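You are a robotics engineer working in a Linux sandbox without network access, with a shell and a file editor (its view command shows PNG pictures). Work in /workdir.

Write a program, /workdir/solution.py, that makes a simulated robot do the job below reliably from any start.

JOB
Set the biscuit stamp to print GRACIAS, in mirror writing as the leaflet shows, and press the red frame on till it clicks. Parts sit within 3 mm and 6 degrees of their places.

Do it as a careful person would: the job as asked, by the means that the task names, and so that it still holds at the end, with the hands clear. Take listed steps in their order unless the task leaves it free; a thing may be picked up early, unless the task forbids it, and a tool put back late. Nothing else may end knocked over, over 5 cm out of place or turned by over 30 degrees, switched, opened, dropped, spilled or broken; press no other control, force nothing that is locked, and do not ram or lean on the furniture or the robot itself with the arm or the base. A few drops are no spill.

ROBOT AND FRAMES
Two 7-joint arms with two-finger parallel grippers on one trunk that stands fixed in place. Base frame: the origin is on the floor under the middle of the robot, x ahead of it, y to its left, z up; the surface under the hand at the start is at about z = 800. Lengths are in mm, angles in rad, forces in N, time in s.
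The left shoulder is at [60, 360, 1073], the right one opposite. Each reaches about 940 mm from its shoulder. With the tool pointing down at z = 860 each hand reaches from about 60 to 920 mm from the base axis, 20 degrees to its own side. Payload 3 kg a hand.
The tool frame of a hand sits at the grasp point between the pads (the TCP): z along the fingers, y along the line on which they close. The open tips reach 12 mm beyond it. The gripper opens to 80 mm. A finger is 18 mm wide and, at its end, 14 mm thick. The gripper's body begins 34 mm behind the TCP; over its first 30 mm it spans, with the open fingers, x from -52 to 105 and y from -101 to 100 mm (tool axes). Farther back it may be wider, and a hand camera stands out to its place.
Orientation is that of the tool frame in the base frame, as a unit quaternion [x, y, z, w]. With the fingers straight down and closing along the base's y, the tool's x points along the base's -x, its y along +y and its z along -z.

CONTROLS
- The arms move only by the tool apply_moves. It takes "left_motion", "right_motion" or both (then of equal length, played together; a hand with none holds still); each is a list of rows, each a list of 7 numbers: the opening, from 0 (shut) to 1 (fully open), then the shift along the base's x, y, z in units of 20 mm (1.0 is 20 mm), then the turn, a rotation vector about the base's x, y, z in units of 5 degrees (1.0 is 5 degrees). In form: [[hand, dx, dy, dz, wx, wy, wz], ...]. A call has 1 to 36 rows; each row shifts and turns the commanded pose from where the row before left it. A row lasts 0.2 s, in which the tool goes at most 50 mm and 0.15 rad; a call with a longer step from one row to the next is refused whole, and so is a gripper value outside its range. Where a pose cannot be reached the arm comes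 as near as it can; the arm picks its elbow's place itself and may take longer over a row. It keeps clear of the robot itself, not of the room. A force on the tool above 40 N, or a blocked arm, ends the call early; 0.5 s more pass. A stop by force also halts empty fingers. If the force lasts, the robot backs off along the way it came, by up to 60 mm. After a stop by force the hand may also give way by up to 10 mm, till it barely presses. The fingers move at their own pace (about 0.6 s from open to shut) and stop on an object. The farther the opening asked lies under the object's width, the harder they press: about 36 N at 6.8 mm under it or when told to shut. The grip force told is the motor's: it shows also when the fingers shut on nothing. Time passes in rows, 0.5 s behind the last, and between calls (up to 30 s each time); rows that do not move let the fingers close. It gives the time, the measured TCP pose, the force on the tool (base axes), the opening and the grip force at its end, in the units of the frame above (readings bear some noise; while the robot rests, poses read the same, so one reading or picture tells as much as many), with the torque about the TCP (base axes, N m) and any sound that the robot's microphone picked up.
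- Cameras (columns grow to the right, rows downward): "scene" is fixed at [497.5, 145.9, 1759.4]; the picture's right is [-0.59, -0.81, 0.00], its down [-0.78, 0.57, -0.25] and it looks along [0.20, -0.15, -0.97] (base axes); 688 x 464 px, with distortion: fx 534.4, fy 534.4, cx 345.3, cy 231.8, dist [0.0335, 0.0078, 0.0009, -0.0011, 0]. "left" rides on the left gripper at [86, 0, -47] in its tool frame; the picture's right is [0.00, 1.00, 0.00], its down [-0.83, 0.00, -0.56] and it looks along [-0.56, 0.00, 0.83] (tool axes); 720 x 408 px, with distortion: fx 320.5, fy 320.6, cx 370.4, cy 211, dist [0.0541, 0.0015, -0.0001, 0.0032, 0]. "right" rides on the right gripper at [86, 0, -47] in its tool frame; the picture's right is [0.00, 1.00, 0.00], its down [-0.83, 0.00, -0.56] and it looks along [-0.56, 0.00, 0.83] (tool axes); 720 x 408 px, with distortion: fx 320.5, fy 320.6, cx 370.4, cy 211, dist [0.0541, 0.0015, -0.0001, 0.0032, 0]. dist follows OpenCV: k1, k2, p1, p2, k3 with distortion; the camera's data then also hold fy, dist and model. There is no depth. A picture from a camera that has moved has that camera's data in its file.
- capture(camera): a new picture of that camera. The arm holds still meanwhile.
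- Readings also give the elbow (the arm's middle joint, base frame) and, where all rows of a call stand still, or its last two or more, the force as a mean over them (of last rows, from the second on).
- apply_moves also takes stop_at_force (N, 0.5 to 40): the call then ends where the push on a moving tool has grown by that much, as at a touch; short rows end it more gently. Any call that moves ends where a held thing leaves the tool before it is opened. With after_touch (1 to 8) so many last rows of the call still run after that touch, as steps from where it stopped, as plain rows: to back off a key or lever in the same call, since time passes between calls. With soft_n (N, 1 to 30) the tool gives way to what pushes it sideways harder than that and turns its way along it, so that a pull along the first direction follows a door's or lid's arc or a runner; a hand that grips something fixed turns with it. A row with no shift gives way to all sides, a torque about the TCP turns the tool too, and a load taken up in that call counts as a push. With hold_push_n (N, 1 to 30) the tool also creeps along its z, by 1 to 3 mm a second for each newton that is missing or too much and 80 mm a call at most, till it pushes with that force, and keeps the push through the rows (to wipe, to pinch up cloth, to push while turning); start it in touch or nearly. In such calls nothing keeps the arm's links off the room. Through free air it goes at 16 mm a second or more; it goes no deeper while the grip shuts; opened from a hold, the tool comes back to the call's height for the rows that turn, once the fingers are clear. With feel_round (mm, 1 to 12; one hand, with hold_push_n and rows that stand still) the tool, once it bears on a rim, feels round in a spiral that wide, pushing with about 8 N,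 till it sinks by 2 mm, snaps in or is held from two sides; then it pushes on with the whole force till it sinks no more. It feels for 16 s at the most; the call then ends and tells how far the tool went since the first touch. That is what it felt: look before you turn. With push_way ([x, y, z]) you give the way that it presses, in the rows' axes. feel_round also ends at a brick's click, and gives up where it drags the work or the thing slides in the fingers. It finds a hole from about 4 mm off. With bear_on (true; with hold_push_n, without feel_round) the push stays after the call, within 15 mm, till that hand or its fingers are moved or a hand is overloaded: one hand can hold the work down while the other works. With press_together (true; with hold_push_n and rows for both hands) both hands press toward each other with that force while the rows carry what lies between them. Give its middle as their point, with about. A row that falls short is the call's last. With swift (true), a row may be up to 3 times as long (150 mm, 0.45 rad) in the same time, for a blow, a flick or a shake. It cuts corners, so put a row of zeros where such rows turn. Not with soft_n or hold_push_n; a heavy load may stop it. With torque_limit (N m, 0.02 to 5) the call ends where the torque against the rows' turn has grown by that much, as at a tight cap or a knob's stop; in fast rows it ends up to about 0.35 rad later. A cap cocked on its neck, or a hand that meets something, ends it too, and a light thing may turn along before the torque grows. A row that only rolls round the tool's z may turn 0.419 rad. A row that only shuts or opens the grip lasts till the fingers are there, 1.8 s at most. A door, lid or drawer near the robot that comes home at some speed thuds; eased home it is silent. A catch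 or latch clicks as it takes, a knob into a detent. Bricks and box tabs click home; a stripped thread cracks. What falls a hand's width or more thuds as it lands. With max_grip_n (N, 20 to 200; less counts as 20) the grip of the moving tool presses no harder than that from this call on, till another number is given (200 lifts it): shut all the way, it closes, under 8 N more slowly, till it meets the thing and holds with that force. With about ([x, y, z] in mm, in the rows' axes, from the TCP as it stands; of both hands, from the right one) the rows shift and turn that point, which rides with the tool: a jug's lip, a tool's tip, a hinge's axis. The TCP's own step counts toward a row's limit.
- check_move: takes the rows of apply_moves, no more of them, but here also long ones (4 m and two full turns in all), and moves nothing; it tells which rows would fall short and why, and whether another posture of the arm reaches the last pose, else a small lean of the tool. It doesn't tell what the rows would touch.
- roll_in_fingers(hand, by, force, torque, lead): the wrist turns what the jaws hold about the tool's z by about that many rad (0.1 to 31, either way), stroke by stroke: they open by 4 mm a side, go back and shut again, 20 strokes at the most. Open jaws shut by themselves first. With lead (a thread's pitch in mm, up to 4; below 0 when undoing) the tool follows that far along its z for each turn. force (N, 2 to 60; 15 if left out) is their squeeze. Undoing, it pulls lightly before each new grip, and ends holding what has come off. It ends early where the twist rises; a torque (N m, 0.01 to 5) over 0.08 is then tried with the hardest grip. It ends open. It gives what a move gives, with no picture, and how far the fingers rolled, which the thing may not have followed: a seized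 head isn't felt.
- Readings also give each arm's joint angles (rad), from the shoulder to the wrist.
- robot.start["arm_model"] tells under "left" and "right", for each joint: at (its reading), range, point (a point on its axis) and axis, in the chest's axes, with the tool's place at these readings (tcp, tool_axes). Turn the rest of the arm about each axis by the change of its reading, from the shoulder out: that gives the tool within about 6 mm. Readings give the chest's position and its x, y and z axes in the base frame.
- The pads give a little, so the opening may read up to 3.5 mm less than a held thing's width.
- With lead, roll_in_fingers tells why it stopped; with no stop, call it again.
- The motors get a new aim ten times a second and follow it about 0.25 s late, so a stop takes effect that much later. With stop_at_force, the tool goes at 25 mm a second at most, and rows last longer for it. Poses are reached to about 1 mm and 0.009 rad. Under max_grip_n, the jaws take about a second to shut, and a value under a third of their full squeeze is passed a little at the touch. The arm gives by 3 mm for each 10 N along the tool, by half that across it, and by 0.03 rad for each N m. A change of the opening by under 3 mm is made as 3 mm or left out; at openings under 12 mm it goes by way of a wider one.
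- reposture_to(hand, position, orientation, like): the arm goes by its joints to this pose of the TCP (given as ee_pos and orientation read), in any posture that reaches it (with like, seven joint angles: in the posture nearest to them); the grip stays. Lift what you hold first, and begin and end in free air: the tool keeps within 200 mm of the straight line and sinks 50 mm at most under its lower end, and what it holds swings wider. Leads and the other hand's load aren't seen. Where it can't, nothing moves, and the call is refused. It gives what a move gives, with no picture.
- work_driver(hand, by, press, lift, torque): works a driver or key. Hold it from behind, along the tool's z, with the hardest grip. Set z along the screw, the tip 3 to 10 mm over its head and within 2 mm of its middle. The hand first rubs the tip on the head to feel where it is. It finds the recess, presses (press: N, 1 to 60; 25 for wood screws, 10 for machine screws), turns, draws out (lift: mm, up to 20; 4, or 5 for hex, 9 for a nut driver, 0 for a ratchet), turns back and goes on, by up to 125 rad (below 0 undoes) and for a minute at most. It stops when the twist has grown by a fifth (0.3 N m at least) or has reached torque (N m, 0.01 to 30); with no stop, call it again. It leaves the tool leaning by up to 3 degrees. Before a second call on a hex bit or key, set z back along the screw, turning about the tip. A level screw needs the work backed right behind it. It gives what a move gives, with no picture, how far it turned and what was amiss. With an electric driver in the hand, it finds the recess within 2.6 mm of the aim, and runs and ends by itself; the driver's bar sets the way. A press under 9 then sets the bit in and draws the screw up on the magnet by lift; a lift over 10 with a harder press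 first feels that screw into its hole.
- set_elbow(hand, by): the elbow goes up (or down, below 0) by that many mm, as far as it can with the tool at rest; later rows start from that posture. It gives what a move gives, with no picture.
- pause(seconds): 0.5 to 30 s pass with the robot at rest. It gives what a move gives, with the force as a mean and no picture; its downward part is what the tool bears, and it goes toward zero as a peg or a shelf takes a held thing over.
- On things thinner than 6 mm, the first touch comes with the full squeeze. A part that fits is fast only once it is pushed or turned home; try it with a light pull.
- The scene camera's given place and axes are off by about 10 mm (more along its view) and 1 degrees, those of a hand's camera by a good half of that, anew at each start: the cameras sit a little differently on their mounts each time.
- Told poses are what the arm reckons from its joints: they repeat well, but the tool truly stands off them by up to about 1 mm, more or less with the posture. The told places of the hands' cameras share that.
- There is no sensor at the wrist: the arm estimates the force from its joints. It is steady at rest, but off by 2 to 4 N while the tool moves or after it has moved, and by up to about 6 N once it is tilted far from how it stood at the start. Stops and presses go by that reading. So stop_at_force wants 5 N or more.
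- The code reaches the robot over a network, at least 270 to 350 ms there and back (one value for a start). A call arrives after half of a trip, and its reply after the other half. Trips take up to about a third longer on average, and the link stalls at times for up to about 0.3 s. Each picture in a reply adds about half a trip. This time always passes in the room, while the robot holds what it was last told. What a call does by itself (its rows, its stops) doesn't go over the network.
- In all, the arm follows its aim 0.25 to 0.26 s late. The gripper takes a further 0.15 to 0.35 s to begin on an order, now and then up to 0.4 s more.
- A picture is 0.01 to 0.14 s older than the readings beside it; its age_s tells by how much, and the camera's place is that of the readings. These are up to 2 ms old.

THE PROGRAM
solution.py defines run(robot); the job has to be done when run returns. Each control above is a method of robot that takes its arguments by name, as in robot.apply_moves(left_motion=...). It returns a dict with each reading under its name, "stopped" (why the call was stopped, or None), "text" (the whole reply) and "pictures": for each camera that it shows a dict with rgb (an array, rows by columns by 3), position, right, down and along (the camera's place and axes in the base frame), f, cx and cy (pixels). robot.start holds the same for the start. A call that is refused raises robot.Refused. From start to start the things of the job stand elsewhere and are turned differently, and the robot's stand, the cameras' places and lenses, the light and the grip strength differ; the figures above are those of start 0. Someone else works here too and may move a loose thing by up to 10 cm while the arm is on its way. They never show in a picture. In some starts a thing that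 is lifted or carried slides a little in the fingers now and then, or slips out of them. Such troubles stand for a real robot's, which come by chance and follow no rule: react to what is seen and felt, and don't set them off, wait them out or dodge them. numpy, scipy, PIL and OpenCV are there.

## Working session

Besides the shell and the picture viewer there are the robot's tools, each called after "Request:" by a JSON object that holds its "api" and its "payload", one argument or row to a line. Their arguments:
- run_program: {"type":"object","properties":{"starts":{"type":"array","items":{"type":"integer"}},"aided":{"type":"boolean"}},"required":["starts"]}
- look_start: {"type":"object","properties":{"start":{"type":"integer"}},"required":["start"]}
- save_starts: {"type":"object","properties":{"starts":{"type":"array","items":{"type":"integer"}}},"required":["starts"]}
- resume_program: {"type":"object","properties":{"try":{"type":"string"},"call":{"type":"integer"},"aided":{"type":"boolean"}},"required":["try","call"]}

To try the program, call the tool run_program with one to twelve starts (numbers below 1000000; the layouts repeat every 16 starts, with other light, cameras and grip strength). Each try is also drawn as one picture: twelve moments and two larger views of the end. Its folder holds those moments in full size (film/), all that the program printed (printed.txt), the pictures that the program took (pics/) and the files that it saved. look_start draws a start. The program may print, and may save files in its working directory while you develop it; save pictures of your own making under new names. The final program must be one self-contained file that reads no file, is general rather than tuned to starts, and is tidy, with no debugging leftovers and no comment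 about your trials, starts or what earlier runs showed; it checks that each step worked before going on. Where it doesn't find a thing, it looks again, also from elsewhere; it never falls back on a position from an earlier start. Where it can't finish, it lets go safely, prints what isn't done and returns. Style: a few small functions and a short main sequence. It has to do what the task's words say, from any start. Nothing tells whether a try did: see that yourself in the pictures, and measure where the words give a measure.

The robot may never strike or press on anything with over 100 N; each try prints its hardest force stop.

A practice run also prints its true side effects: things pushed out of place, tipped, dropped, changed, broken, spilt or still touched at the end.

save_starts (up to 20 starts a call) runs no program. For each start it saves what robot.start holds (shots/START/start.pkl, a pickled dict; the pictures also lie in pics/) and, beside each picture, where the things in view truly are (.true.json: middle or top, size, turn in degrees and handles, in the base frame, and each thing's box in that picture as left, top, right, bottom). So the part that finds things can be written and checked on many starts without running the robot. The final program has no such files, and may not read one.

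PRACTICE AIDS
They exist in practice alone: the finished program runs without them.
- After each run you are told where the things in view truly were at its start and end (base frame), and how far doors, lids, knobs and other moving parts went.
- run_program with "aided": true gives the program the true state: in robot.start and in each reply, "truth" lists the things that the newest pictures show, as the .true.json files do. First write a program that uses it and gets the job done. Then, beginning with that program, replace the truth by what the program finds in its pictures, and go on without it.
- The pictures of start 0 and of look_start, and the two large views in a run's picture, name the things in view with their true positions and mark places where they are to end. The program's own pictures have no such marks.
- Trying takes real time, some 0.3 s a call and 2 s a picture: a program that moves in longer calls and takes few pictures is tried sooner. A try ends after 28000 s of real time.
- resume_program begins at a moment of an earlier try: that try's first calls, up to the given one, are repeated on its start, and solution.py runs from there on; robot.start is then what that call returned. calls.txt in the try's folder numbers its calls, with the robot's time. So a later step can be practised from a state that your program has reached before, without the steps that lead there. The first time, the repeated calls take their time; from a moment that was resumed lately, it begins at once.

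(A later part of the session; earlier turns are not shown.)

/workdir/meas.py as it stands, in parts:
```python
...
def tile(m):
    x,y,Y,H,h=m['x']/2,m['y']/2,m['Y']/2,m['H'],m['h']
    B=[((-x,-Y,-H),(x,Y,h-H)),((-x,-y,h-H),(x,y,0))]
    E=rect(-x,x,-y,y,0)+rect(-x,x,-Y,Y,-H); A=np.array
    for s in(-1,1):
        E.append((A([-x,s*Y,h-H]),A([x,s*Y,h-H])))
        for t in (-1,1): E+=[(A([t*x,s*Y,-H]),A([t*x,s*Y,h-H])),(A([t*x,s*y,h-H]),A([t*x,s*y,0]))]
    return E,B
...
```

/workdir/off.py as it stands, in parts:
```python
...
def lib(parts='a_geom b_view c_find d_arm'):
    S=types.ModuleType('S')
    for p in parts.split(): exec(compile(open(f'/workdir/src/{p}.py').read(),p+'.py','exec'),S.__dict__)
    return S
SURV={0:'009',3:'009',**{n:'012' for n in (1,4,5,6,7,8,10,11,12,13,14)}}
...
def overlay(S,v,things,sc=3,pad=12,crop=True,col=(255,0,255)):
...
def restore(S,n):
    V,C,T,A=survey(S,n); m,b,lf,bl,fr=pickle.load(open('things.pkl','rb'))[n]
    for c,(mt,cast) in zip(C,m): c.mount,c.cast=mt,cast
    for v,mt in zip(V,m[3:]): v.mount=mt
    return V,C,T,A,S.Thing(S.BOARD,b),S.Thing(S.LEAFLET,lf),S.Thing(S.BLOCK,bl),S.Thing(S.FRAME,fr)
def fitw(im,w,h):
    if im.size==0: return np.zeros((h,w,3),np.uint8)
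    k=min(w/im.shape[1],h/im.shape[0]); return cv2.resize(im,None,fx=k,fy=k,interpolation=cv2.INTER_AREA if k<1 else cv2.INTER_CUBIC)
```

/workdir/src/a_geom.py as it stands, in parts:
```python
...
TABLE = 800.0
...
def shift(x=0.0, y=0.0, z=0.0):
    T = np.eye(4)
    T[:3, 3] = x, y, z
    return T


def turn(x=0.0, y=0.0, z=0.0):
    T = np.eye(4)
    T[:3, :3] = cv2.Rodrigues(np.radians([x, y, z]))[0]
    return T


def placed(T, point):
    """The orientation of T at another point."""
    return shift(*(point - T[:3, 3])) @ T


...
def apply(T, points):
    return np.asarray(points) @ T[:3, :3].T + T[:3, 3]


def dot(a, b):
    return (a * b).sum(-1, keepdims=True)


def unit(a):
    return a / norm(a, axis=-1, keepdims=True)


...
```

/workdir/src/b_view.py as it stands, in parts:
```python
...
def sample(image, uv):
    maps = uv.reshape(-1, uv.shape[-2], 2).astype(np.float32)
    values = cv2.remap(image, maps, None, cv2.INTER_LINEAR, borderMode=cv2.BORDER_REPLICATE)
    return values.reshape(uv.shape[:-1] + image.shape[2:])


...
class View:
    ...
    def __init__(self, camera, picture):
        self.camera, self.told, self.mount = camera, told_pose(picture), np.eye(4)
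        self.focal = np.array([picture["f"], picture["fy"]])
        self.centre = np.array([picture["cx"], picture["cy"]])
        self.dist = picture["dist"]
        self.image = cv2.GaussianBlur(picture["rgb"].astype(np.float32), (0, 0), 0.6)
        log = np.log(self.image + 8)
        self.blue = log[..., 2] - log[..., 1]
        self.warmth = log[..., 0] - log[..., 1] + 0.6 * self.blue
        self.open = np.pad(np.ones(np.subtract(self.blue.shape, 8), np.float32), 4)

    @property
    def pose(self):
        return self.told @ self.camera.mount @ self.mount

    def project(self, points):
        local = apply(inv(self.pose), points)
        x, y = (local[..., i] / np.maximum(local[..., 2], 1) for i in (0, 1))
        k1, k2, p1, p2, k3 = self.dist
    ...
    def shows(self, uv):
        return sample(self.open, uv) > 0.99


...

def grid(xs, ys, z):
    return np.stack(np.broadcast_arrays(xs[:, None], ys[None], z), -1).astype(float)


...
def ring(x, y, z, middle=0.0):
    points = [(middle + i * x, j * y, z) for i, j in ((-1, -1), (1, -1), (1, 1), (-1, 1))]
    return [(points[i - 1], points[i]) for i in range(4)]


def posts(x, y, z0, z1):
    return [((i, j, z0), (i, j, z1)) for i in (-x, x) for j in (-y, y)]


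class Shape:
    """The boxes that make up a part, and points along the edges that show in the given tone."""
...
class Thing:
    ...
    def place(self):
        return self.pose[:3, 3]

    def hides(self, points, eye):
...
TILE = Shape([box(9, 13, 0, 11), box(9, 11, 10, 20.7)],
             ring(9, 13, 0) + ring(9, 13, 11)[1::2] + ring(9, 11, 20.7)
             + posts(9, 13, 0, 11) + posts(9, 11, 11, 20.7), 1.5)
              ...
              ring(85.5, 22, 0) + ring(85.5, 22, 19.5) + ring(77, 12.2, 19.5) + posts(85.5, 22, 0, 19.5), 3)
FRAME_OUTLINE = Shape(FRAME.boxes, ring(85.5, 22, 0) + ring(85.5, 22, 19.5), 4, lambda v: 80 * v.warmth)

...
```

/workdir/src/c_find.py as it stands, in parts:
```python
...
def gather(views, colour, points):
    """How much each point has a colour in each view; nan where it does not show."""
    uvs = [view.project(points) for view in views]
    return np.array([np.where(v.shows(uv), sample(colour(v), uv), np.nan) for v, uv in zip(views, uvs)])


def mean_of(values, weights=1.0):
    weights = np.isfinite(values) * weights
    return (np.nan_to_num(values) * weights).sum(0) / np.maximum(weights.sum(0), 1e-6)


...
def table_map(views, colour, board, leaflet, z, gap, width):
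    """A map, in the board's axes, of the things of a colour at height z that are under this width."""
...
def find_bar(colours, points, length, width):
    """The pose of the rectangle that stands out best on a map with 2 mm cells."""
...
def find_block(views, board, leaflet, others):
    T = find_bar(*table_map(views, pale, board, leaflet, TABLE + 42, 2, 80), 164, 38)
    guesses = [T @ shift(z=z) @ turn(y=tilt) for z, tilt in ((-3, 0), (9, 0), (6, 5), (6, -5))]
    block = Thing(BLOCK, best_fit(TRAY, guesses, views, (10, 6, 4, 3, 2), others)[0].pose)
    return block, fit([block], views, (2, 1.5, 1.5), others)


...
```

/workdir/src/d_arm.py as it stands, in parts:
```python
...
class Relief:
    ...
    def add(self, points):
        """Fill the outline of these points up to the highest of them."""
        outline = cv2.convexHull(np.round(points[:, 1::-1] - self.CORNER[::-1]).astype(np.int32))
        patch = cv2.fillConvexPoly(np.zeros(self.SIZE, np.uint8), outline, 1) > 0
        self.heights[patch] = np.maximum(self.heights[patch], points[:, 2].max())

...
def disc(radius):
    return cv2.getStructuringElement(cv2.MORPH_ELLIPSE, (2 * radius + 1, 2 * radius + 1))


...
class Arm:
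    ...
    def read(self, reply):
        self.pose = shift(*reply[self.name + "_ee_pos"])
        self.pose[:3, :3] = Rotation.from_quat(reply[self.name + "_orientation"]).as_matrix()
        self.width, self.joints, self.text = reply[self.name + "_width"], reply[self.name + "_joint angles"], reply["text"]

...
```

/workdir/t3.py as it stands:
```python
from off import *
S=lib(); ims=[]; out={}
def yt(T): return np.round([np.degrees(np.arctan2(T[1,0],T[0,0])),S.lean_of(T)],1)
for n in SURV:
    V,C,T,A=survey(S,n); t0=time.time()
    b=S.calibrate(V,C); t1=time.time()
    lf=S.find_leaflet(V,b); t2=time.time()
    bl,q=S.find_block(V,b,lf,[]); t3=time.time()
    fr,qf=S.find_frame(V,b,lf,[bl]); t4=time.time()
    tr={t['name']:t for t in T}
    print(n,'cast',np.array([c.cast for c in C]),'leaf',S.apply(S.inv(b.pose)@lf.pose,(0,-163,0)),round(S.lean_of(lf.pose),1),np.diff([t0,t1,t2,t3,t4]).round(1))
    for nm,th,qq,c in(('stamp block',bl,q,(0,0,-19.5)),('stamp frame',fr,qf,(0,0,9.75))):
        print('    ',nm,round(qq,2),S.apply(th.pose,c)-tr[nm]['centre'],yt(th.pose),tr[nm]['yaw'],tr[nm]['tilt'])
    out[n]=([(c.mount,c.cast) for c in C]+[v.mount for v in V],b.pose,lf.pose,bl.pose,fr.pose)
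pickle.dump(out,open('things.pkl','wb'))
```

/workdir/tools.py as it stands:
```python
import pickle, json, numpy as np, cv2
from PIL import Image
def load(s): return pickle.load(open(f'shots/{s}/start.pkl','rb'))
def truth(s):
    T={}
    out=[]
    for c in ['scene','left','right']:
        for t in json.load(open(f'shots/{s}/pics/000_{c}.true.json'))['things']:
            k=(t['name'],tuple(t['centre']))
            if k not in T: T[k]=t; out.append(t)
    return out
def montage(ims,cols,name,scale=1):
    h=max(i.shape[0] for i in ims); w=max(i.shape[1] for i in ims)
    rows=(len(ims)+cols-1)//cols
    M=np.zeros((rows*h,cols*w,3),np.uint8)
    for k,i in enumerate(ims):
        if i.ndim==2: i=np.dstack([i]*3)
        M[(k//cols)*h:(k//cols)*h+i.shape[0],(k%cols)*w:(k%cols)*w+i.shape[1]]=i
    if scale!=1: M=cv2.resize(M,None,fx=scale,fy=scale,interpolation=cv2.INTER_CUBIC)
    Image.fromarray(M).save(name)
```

```bash
cd /workdir && sed -i 's/^BOARD = .*/BOARD = Shape([box(220, 140, -11.5, -0.5)], ring(220, 140, -0.5) + ring(220, 140, -11), 10, lambda v: 150 * v.warmth)/' src/b_view.py && python3 - <<'E'
import re
s=open('src/c_find.py').read()
s=s.replace("T = find_bar(*table_map(views, pale, board, leaflet, TABLE + 42, 2, 80), 164, 38)\n    guesses = [T @ shift(z=z) @ turn(y=tilt) for z, tilt in ((-3, 0), (9, 0), (6, 5), (6, -5))]","T = find_bar(*table_map(views, foreign, board, leaflet, TABLE + 26, 2, 90), 190, 56)\n    guesses = [T @ shift(z=z) @ turn(y=tilt) for z, tilt in ((13, 0), (25, 0), (22, 5), (22, -5))]")
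open('src/c_find.py','w').write(s)
E
time python3 t3.py
```

```text
0 cast [ 0.01  0.04 -0.03] leaf [-14.77 166.85  -9.04] 52.3 [0.4 2.5 0.7 0.8]
     stamp block 0.8 [0.45 0.14 0.09] [-88.6   0.1] -89.0 0
     stamp frame 0.7 [-2.07 -2.09 -0.93] [37.  17.1] 37.0 17
3 cast [ 0.02  0.04 -0.02] leaf [-15.47 180.71  -9.03] 52.5 [0.4 2.3 0.8 0.8]
     stamp block 0.78 [0.16 0.79 1.22] [90.6  0.3] -90.0 0
     stamp frame 0.68 [ 0.86 -0.89  0.96] [88.7 18.3] 88.0 18
1 cast [0.05 0.04 0.03] leaf [ -8.69 168.42  -8.96] 52.4 [0.4 2.5 0.7 0.8]
     stamp block 0.9 [-0.06 -0.23  0.21] [-89.5   0.2] 90.0 0
     stamp frame 0.77 [-0.88  1.61 -0.83] [131.5   6.7] 131.0 6
4 cast [-0.02  0.09  0.02] leaf [ -6.96 168.25  -9.26] 52.6 [0.3 2.5 0.7 0.9]
     stamp block 0.8 [ 0.22  1.18 -0.37] [-89.6   0.4] -90.0 0
     stamp frame 0.78 [ 0.2  -0.33 -1.27] [29.1  0.6] 29.0 0
5 cast [ 0.03  0.03 -0.03] leaf [ -7.1  168.48  -9.03] 52.5 [0.4 2.3 0.6 0.6]
     stamp block 0.87 [0.31 1.52 0.26] [-89.5   0.1] -90.0 0
     stamp frame 0.79 [ 0.91 -0.5  -0.53] [-85.8   0.4] 94.0 0
6 cast [0.04 0.03 0.05] leaf [ -7.41 168.51  -9.16] 52.5 [0.3 2.  0.5 0.6]
     stamp block 0.66 [-0.04 -0.37 -0.93] [90.7  0.2] 90.0 0
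     stamp frame 0.37 [-5.92 -0.9   5.6 ] [-90.   14.4] 87.0 0
7 cast [0.07 0.04 0.04] leaf [-17.31 171.51  -8.94] 52.6 [0.3 1.9 0.6 0.6]
     stamp block 0.82 [ 0.13 -0.79  0.03] [-89.9   0.2] 90.0 0
     stamp frame 0.72 [ 0.29 -0.52 -0.39] [-166.4    5.7] 14.0 6
8 cast [ 0.01  0.03 -0.01] leaf [ -6.49 168.23  -8.94] 52.3 [0.3 2.1 0.6 0.6]
     stamp block 0.82 [ 0.13  1.19 -0.46] [90.5  0. ] -90.0 0
     stamp frame 0.78 [-1.28 -1.48  0.17] [-64.5   7.8] -65.0 8
10 cast [ 0.02  0.04 -0.  ] leaf [ -7.53 168.22  -8.81] 52.5 [0.3 2.4 0.7 0.8]
     stamp block 0.68 [ 0.29  1.53 -1.19] [-17.4   5.8] 163.0 6
     stamp frame 0.78 [-0.95  1.31 -1.44] [42.   8.8] 43.0 9
11 cast [ 0.03  0.   -0.05] leaf [ -8.34 168.16  -9.01] 52.4 [0.3 2.4 0.7 0.8]
     stamp block 0.85 [-0.61 -0.71  0.07] [97.2  0. ] -82.0 0
     stamp frame 0.83 [-0.8   0.02 -0.42] [89.5  0.3] 90.0 0
12 cast [ 0.01  0.04 -0.02] leaf [ -7.11 168.27  -8.99] 52.4 [0.3 2.5 0.7 0.7]
     stamp block 0.76 [-1.14  0.33  0.82] [-104.6    0.2] 76.0 0
     stamp frame 0.84 [-0.69 -0.7  -0.12] [-149.4    6.3] 31.0 6
13 cast [0.07 0.05 0.01] leaf [ -8.94 167.85  -8.96] 52.5 [0.4 2.3 0.6 0.7]
     stamp block 0.69 [ 0.53  2.77 -0.74] [-89.1   0.3] -90.0 0
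     stamp frame 0.77 [-2.8   2.5  -1.83] [-92.8   0.9] -93.0 0
14 cast [-0.    0.02 -0.03] leaf [ -7.12 168.27  -9.11] 52.7 [0.3 2.5 0.7 0.7]
     stamp block 0.61 [0.01 1.53 0.5 ] [-78.5   1. ] 102.0 0
     stamp frame 0.68 [-1.03  1.93  0.36] [ 1.5 13.4] -178.0 12
real	0m53.801s
user	0m55.588s
sys	0m0.564s
```

View /workdir/start0/pics/000_scene.png

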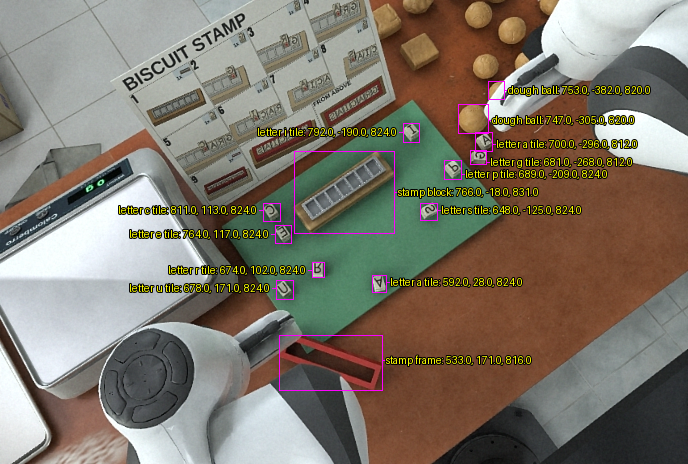

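```bash
cd /workdir && rm -f v/a.png && cat > t4.py <<'E'
from off import *
S=lib(); ims=[]
V,C,T,A,b,lf,bl,fr=restore(S,6)
for v in V: ims.append(fitw(overlay(S,v,[fr],4,pad=25),330,260))
ims.append(fitw(V[0].image.astype(np.uint8),330,260))
montage(ims,4,'v/a.png')
print([(t['name'],t['centre'],t['yaw'],t['tilt']) for t in T if 'tile' in t['name'] or 'stamp' in t['name']], b.place)
E
python3 t4.py
```

```text
[('stamp block', [530.0, 70.0, 831.0], 90.0, 0), ('letter g tile', [495.0, 254.0, 824.0], -1.0, 0), ('letter r tile', [475.0, -13.0, 824.0], 153.0, 0), ('letter a tile', [627.0, 326.0, 812.0], -113.0, 0), ('letter c tile', [723.0, -91.0, 824.0], -53.0, 0), ('letter i tile', [676.0, 337.0, 812.0], -5.0, 0), ('letter a tile', [495.0, -141.0, 824.0], 77.0, 0), ('letter s tile', [476.0, 320.0, 809.0], -146.0, 90), ('stamp frame', [758.0, 197.0, 810.0], 87.0, 0), ('letter p tile', [610.0, 260.0, 824.0], -88.0, 0), ('letter e tile', [530.0, -65.0, 824.0], 89.0, 0), ('letter u tile', [615.0, -120.0, 824.0], 93.0, 0), ('stamp leaflet', [325.0, 60.0, 933.0], 90.0, 0)] [590.04  70.13 810.68]
```

View /workdir/v/a.png

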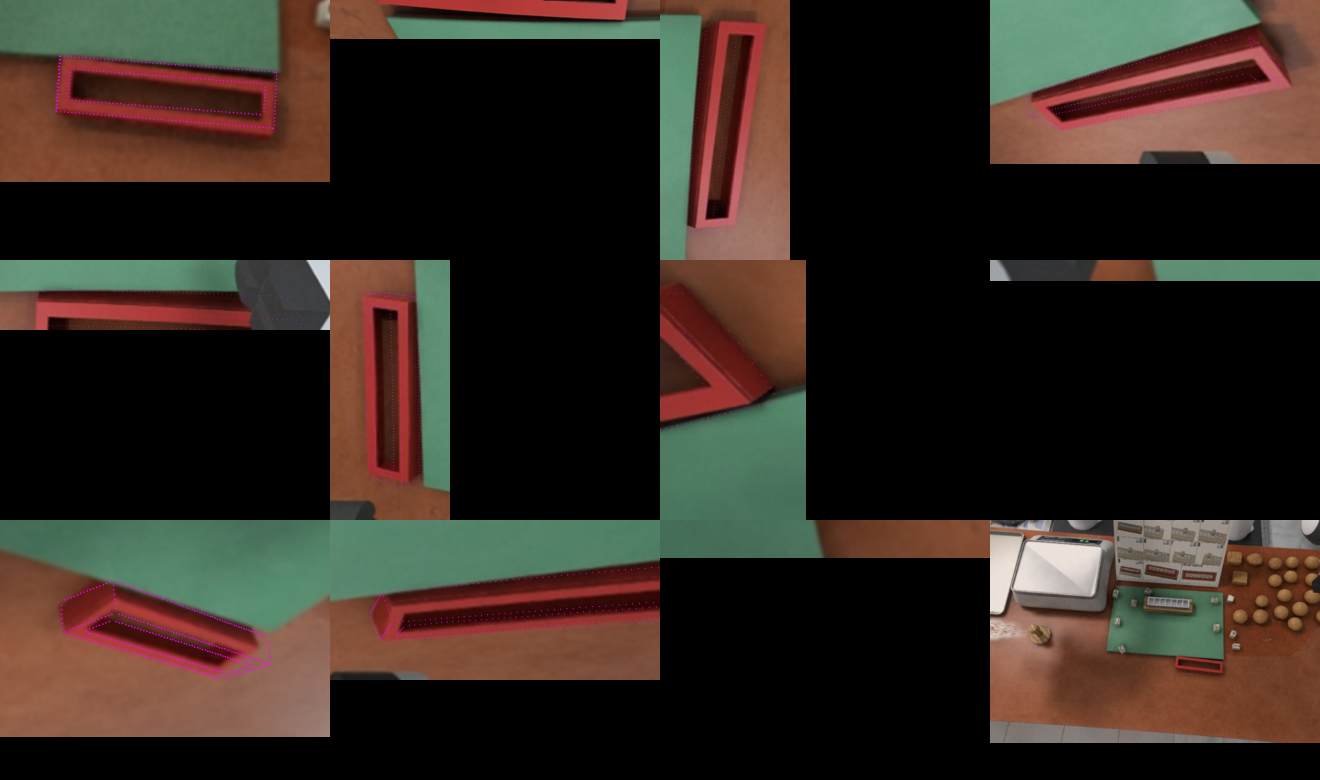

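```bash
cd /workdir
python3 - <<'E'
s=open('src/b_view.py').read()
s=s.replace('''ring(85.5, 22, 0) + ring(85.5, 22, 19.5), 4, lambda v: 80 * v.warmth)''','''ring(85.5, 22, 0) + ring(85.5, 22, 19.5), 4, lambda v: 60 * v.map(scarlet))
TILE_OUTLINE = Shape(TILE.boxes, ring(9, 13, 0) + ring(9, 11, 21) + posts(9, 13, 0, 11) + posts(9, 11, 11, 21), 3,
                     lambda v: 60 * np.nan_to_num(v.map(foreign)))''')
s=s.replace('''np.float32), 4)

    @property''','''np.float32), 4)
        self.maps = {}

    def map(self, colour):
        if (colour, self.camera.cast) not in self.maps:
            self.maps[colour, self.camera.cast] = colour(self).astype(np.float32)
        return self.maps[colour, self.camera.cast]

    @property''')
s=s.replace('''def grid(xs''','''def dark(view):
    return -view.image.mean(2)


def grid(xs''')
open('src/b_view.py','w').write(s)
s=open('src/c_find.py').read()
s=s.replace("sample(colour(v), uv)","sample(v.map(colour), uv)")
s+='''

# ---------------------------------------------------------------- letter tiles

def arc(x, y, rx, ry, first, last):
    angles = np.radians(np.linspace(first, last, 24))
    return list(np.c_[x + rx * np.cos(angles), y + ry * np.sin(angles)])


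BOWL = [(4.6, -8.2), (4.6, 8.1)] + arc(-1, 3.75, 4.2, 4.35, 90, 270) + [(4.6, -0.6)]
HOOK = [(-4.5, 5.3), (-2.5, 7.5), (0, 8), (3, 7.4), (4.8, 4.3), (4, 1.5), (0, 0)]
STROKES = {  # the middle lines of the mirrored letters, as seen from above
    "G": [arc(0, 0, 6, 8.2, 135, -180) + [(0, -0.5)]],
    "R": [BOWL, [(-0.4, -1), (-5.7, -8.2)]],
    "A": [[(-6.1, -8.2), (0, 8.2), (6.2, -8.2)], [(-4, -2.8), (4, -2.8)]],
    "C": [arc(-0.5, 0, 6, 8.2, 135, -135)],
    "I": [[(0, -8), (0, 8)], [(-3, 8.1), (3, 8.1)], [(-3, -8.1), (3, -8.1)]],
    "S": [HOOK, np.negative(HOOK)],
    "U": [[(5.1, 8.1)] + arc(0, -3, 5.1, 5.4, 0, -180) + [(-5.1, 8.1)]],
    "P": [BOWL],
    "E": [[(-5, 8.1), (4.8, 8.1), (4.8, -8.1), (-5, -8.1)], [(4.8, 0), (-3.3, 0)]],
}
FACE = grid(np.arange(-9.5, 9.6, 0.5), np.arange(-11.5, 11.6, 0.5), 23)
RESTS = [turn(), turn(y=90), turn(y=-90), turn(90), turn(-90), turn(180)]
MIDDLE = np.array([0, 0, 10.5])


def glyph(letter):
    canvas = np.zeros((330, 410), np.float32)
    lines = [np.int32(np.array(line)[:, ::-1] * 10 + (205, 165)) for line in STROKES[letter]]
    return cv2.GaussianBlur(cv2.polylines(canvas, lines, False, 1, 26), (0, 0), 8)[2::5, 2::5][::2, ::2]


GLYPHS = {letter: cv2.resize(glyph(letter), (41, 33)) for letter in STROKES}


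def read_letter(tile, views, others):
    """How well each letter, upright or turned round, matches the tile's face; and how well the face shows."""
    points, keys = apply(tile.pose, FACE), list(product(GLYPHS, (1, -1)))
    scores, weights = [np.zeros(len(keys))], [1e-6]
    for view, face in zip(views, gather(views, dark, points)):
        ray = view.pose[:3, 3] - tile.place
        facing = unit(ray) @ tile.pose[:3, 2]
        hidden = any(o.hides(points[::19, ::23].reshape(-1, 3), view.pose[:3, 3]).mean() > 0.3 for o in others)
        if facing > 0.3 and np.isfinite(face).all() and not hidden:
            scores.append([cv2.matchTemplate(face[::way, ::way].astype(np.float32), GLYPHS[letter], cv2.TM_CCOEFF_NORMED).max()
                           for letter, way in keys])
            weights.append((facing * view.focal[0] / norm(ray)) ** 2)
    return dict(zip(keys, np.average(scores, 0, weights))), sum(weights)


def tile_spots(views, board, leaflet):
    """Poses, with their yaw up to a quarter turn, of the small pale things on board and table."""
    colours, points = table_map(views, pale, board, leaflet, TABLE + 15, 1, 44)
    strength = cv2.GaussianBlur(cv2.morphologyEx(colours, cv2.MORPH_OPEN, disc(6)), (0, 0), 4)
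    spots = []
    while strength.max() > 0.25 and len(spots) < 24:
        i, j = np.unravel_index(strength.argmax(), strength.shape)
        patch = cv2.GaussianBlur(cv2.getRectSubPix(colours, (41, 41), (float(j), float(i))), (0, 0), 1)
        slope = np.dot((1, 1j), np.reshape(np.gradient(patch), (2, -1)))
        yaw = np.angle((abs(slope) ** 2 * np.exp(4j * np.angle(slope))).sum(), deg=True) / 4
        spots.append((placed(board.pose, points[i, j]) @ turn(z=yaw), strength.max()))
        cv2.circle(strength, (int(j), int(i)), 17, 0, -1)
    return spots
'''
s=s.replace('''    canvas = np.zeros((330, 410), np.float32)
    lines = [np.int32(np.array(line)[:, ::-1] * 10 + (205, 165)) for line in STROKES[letter]]
    return cv2.GaussianBlur(cv2.polylines(canvas, lines, False, 1, 26), (0, 0), 8)[2::5, 2::5][::2, ::2]


GLYPHS = {letter: cv2.resize(glyph(letter), (41, 33)) for letter in STROKES}''','''    lines = [np.int32(np.array(line)[:, ::-1] * 10 + (100, 80)) for line in STROKES[letter]]
    return cv2.GaussianBlur(cv2.polylines(np.zeros((161, 201), np.float32), lines, False, 1, 26), (0, 0), 8)[::5, ::5].copy()


GLYPHS = {letter: glyph(letter) for letter in STROKES}''')
open('src/c_find.py','w').write(s)
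E
python3 t3.py | grep -v block | grep -v cast
cat > t4.py <<'E'
from off import *
S=lib(); ims=[]
for n in SURV:
    V,C,T,A,b,lf,bl,fr=restore(S,n); t0=time.time()
    sp=S.tile_spots(V,b,lf); t1=time.time()
    tt=[t for t in T if 'tile' in t['name']]; out=[]; used=set()
    for t in tt:
        d=[np.linalg.norm(P[:2,3]-t['centre'][:2]) for P,s in sp]; k=int(np.argmin(d)); used.add(k); P=sp[k][0]
        out.append('%s%s %.0f/%.0f/%.1f'%(t['name'][7],'*' if t['tilt'] else '',d[k],(np.degrees(np.arctan2(P[1,0],P[0,0]))-t['yaw']+45)%90-45,sp[k][1]))
    print(n,round(t1-t0,1),' '.join(out))
    print('     extra',[(*S.apply(S.inv(b.pose),P[:3,3])[:2].round().astype(int).tolist(),round(float(s),2)) for k,(P,s) in enumerate(sp) if k not in used])
E
python3 t4.py
```

```text
     stamp frame 0.71 [-2.07 -2.1  -0.93] [37.  17.2] 37.0 17
     stamp frame 0.68 [ 0.86 -0.94  1.02] [88.7 18.4] 88.0 18
     stamp frame 0.78 [-0.88  1.6  -0.82] [131.5   6.7] 131.0 6
     stamp frame 0.78 [ 0.2  -0.33 -1.27] [29.1  0.6] 29.0 0
     stamp frame 0.79 [ 0.91 -0.49 -0.53] [-85.8   0.4] 94.0 0
     stamp frame 0.4 [-2.29  1.52  1.88] [-91.8  13.1] 87.0 0
     stamp frame 0.72 [ 0.28 -0.51 -0.39] [-166.4    5.7] 14.0 6
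     stamp frame 0.78 [-1.28 -1.49  0.17] [-64.5   7.8] -65.0 8
     stamp frame 0.77 [-1.    1.26 -1.45] [42.   8.9] 43.0 9
     stamp frame 0.83 [-0.8   0.02 -0.42] [89.5  0.3] 90.0 0
     stamp frame 0.82 [-0.56 -0.75 -0.27] [-149.2    6.5] 31.0 6
     stamp frame 0.39 [-4.75  1.93  3.46] [-93.1  12.5] -93.0 0
     stamp frame 0.5 [-0.93  2.57  2.2 ] [ 0.9 18.3] -178.0 12
0 0.5 g 3/-6/1.0 r 1/0/0.9 a 3/8/1.0 c 3/2/0.8 i 5/2/0.9 a 3/-2/0.9 s 2/-2/1.0 u 1/1/0.9 e 2/-7/0.7 p 3/3/1.0
     extra [(468, 259, 0.88), (457, 246, 0.81), (264, -21, 0.8), (-474, -56, 0.74), (-453, -81, 0.72), (-459, -65, 0.68), (231, -27, 0.63), (120, -60, 0.57), (-471, -111, 0.51), (413, -400, 0.5), (261, -4, 0.5), (-70, -269, 0.5), (-155, -400, 0.49), (-98, -296, 0.49)]
3 0.4 g 0/-2/1.0 r* 9/26/0.5 a 1/0/0.9 c 3/-3/0.9 i 3/-1/1.0 a 2/-2/0.9 s 5/4/0.9 p 4/1/0.9 e 2/-5/0.8 u 2/1/0.8
     extra [(-101, 154, 0.84), (264, -82, 0.72), (174, 41, 0.65), (-215, 86, 0.63), (-178, -143, 0.62), (230, -80, 0.57), (-112, 167, 0.57), (225, 103, 0.57), (-195, -140, 0.52), (-94, -231, 0.5), (-71, -258, 0.49), (-61, -272, 0.49), (-167, -130, 0.49), (-83, -245, 0.48)]
1 0.4 g 2/3/0.9 r 2/-1/0.8 a 1/8/0.8 c 1/-1/1.0 i 4/-3/1.0 a 0/4/1.0 s 5/9/1.0 p 2/-2/0.9 e 1/0/0.9 u 2/1/0.9
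     extra [(12, -207, 0.98), (49, -219, 0.97), (245, -44, 0.78), (249, 117, 0.77), (-480, -121, 0.68), (431, 232, 0.67), (177, 148, 0.64), (6, -223, 0.56), (160, 145, 0.53), (-463, -120, 0.53), (-59, 137, 0.52), (220, 100, 0.52), (428, 6, 0.5), (383, 259, 0.5)]
4 0.4 g 3/2/0.9 r 3/3/0.8 a 3/0/0.9 c 2/2/0.9 i* 5/-1/0.9 a 8/4/0.8 s 4/5/0.8 e 2/1/0.7 u 5/-3/0.8 p 4/-1/0.9
     extra [(-295, -400, 0.91), (-278, -399, 0.9), (-309, -390, 0.82), (-265, -388, 0.7), (244, 131, 0.68), (-287, -384, 0.64), (-180, 94, 0.56), (113, -94, 0.55), (-140, 120, 0.53), (204, 69, 0.52), (221, 106, 0.52), (-252, -400, 0.5), (196, -400, 0.5), (348, 259, 0.49)]
5 0.4 g 2/3/1.0 r 5/3/0.9 a 4/-7/1.0 c 3/1/0.9 i* 6/42/1.0 a 1/2/0.9 s 4/-4/0.9 e 3/2/0.8 u 2/1/0.9 p 3/4/1.0
     extra [(259, -7, 0.76), (250, 130, 0.72), (221, 113, 0.67), (227, -19, 0.66), (-99, 140, 0.63), (186, 135, 0.62), (-90, -131, 0.62), (218, 130, 0.56), (208, -13, 0.55), (-134, 77, 0.54), (-116, 143, 0.51), (-120, -400, 0.51), (162, 111, 0.49), (256, -376, 0.49)]
6 0.4 g 6/3/0.8 r 1/1/0.8 a 1/1/0.9 c 3/5/0.9 i 4/-3/0.9 a 4/-16/0.7 s* 5/33/0.9 p 2/-1/1.0 e 3/1/0.9 u 3/0/0.9
     extra [(238, 106, 0.81), (197, 97, 0.64), (-163, -149, 0.63), (247, -84, 0.6), (-149, -138, 0.59), (249, -24, 0.56), (238, -39, 0.54), (-468, -117, 0.54), (280, -91, 0.53), (206, -14, 0.52), (266, -27, 0.51), (-208, 83, 0.48), (-451, -114, 0.48), (203, -31, 0.47)]
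7 0.4 g 2/1/1.0 r 3/3/0.9 a* 5/23/0.7 c 4/1/0.9 i 1/-3/0.9 a 2/1/0.8 s 0/1/0.9 p 1/4/0.9 e 2/-1/0.8 u 2/-0/0.9
     extra [(262, -27, 0.66), (-202, 137, 0.61), (256, -43, 0.52), (-213, 124, 0.51), (479, 138, 0.5), (-185, 134, 0.49), (358, -379, 0.48), (286, -29, 0.47), (-180, 115, 0.47), (-135, 77, 0.43), (-127, -22, 0.43), (469, 124, 0.42), (-224, -84, 0.41), (-190, -9, 0.41)]
8 0.4 g 1/-1/1.0 r 1/-1/1.0 a* 3/-43/1.0 c 3/5/1.0 i* 5/-6/0.6 a 1/1/0.9 s 2/-1/1.0 e 2/2/0.9 u 3/1/0.8 p 3/3/1.0
     extra [(-459, -78, 0.87), (-474, -69, 0.76), (233, -15, 0.72), (230, 2, 0.68), (-30, -400, 0.68), (-442, -77, 0.66), (-46, -394, 0.65), (250, 259, 0.63), (74, -50, 0.6), (-450, -93, 0.6), (-357, -59, 0.59), (439, 235, 0.57), (-458, -61, 0.56), (-62, -400, 0.55)]
10 0.4 g 2/-1/1.0 r 6/-6/0.9 a* 2/6/1.0 c 3/-1/0.9 i 1/4/1.0 a 2/-1/0.9 s 3/0/1.0 e 3/1/0.9 u 4/2/0.9 p 2/3/1.0
     extra [(219, 36, 0.78), (207, 50, 0.69), (202, 90, 0.66), (-212, -78, 0.61), (242, -76, 0.58), (207, -13, 0.55), (-134, 78, 0.52), (253, 36, 0.51), (243, 249, 0.5), (-83, -400, 0.5), (-42, -400, 0.5), (-65, -400, 0.5), (-101, -400, 0.5), (-25, -399, 0.5)]
11 0.4 g* 1/-3/0.9 r 2/-2/1.0 a 1/-1/1.0 c 2/-2/0.7 i 1/-2/0.9 a 1/-2/0.9 s 1/-0/0.9 p 2/-3/0.9 e 3/-2/1.0 u 2/1/0.8
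     extra [(261, -21, 0.6), (-455, -115, 0.58), (-471, -122, 0.55), (155, 112, 0.53), (-442, -104, 0.51), (418, -4, 0.5), (435, 0, 0.5), (402, -11, 0.5), (389, 259, 0.5), (452, 2, 0.5), (388, -21, 0.5), (235, -7, 0.48), (-143, 140, 0.46), (58, 56, 0.46)]
12 0.4 g 2/-10/1.0 r 3/0/0.9 a 2/0/0.9 c 2/-2/0.8 i 1/1/1.0 a 1/-1/0.8 s 0/-5/1.0 p 1/-2/1.0 e 2/-2/0.8 u 3/1/0.8
     extra [(80, -218, 0.94), (267, -65, 0.66), (-218, 140, 0.62), (301, -63, 0.56), (228, -65, 0.55), (-10, -136, 0.53), (142, -65, 0.51), (69, -205, 0.5), (383, -17, 0.5), (399, -10, 0.5), (423, -1, 0.5), (439, 5, 0.5), (455, 11, 0.5), (472, 13, 0.5)]
13 0.4 g 2/-0/0.9 r 3/-4/0.8 a 1/-2/1.0 c 8/8/0.8 i 4/2/1.0 a* 6/-14/0.7 s 2/-2/0.9 p 3/-1/0.9 e 4/-1/0.9 u 4/4/0.9
     extra [(225, -8, 0.62), (-183, -128, 0.57), (-463, -71, 0.55), (-480, -68, 0.55), (188, 109, 0.51), (-446, -73, 0.51), (319, -378, 0.5), (336, -375, 0.5), (388, -369, 0.5), (353, -372, 0.49), (236, -23, 0.49), (-193, -99, 0.47), (-189, -144, 0.45), (-464, -122, 0.45)]
14 0.4 g 4/-3/0.7 r 4/-0/0.8 a 1/1/0.9 c 3/0/0.9 i 1/-2/1.0 a 3/-7/0.8 s 3/2/1.0 e 4/3/0.9 u 3/7/0.8 p 2/-3/1.0
     extra [(226, 75, 0.71), (-119, 143, 0.68), (-38, -400, 0.66), (-12, -400, 0.66), (-67, -400, 0.66), (255, 92, 0.63), (-203, -13, 0.53), (205, -9, 0.52), (5, -399, 0.52), (-84, -399, 0.51), (-85, -15, 0.51), (112, -2, 0.51), (-131, 47, 0.5), (332, -397, 0.5)]
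```

```bash
cd /workdir && rm -f v/a.png && cat > t4.py <<'E'
from off import *
import warnings; warnings.simplefilter('ignore')
S=lib(); ims=[]
for n in (3,6,7,8):
    V,C,T,A,b,lf,bl,fr=restore(S,n)
    pts=S.apply(b.pose,S.grid(np.arange(-380,380,1.2),np.arange(-260,220,1.2),815-b.place[2]))
    g=S.gather(V,S.pale,pts)
    m=S.mean_of(g); mn=np.nan_to_num(np.nanmin(g,0))
    for x in (m,mn): ims.append((x.T[::-1]*255).astype(np.uint8))
montage(ims,2,'v/a.png',0.8)
E
python3 t4.py
```

```text
(no output)
```

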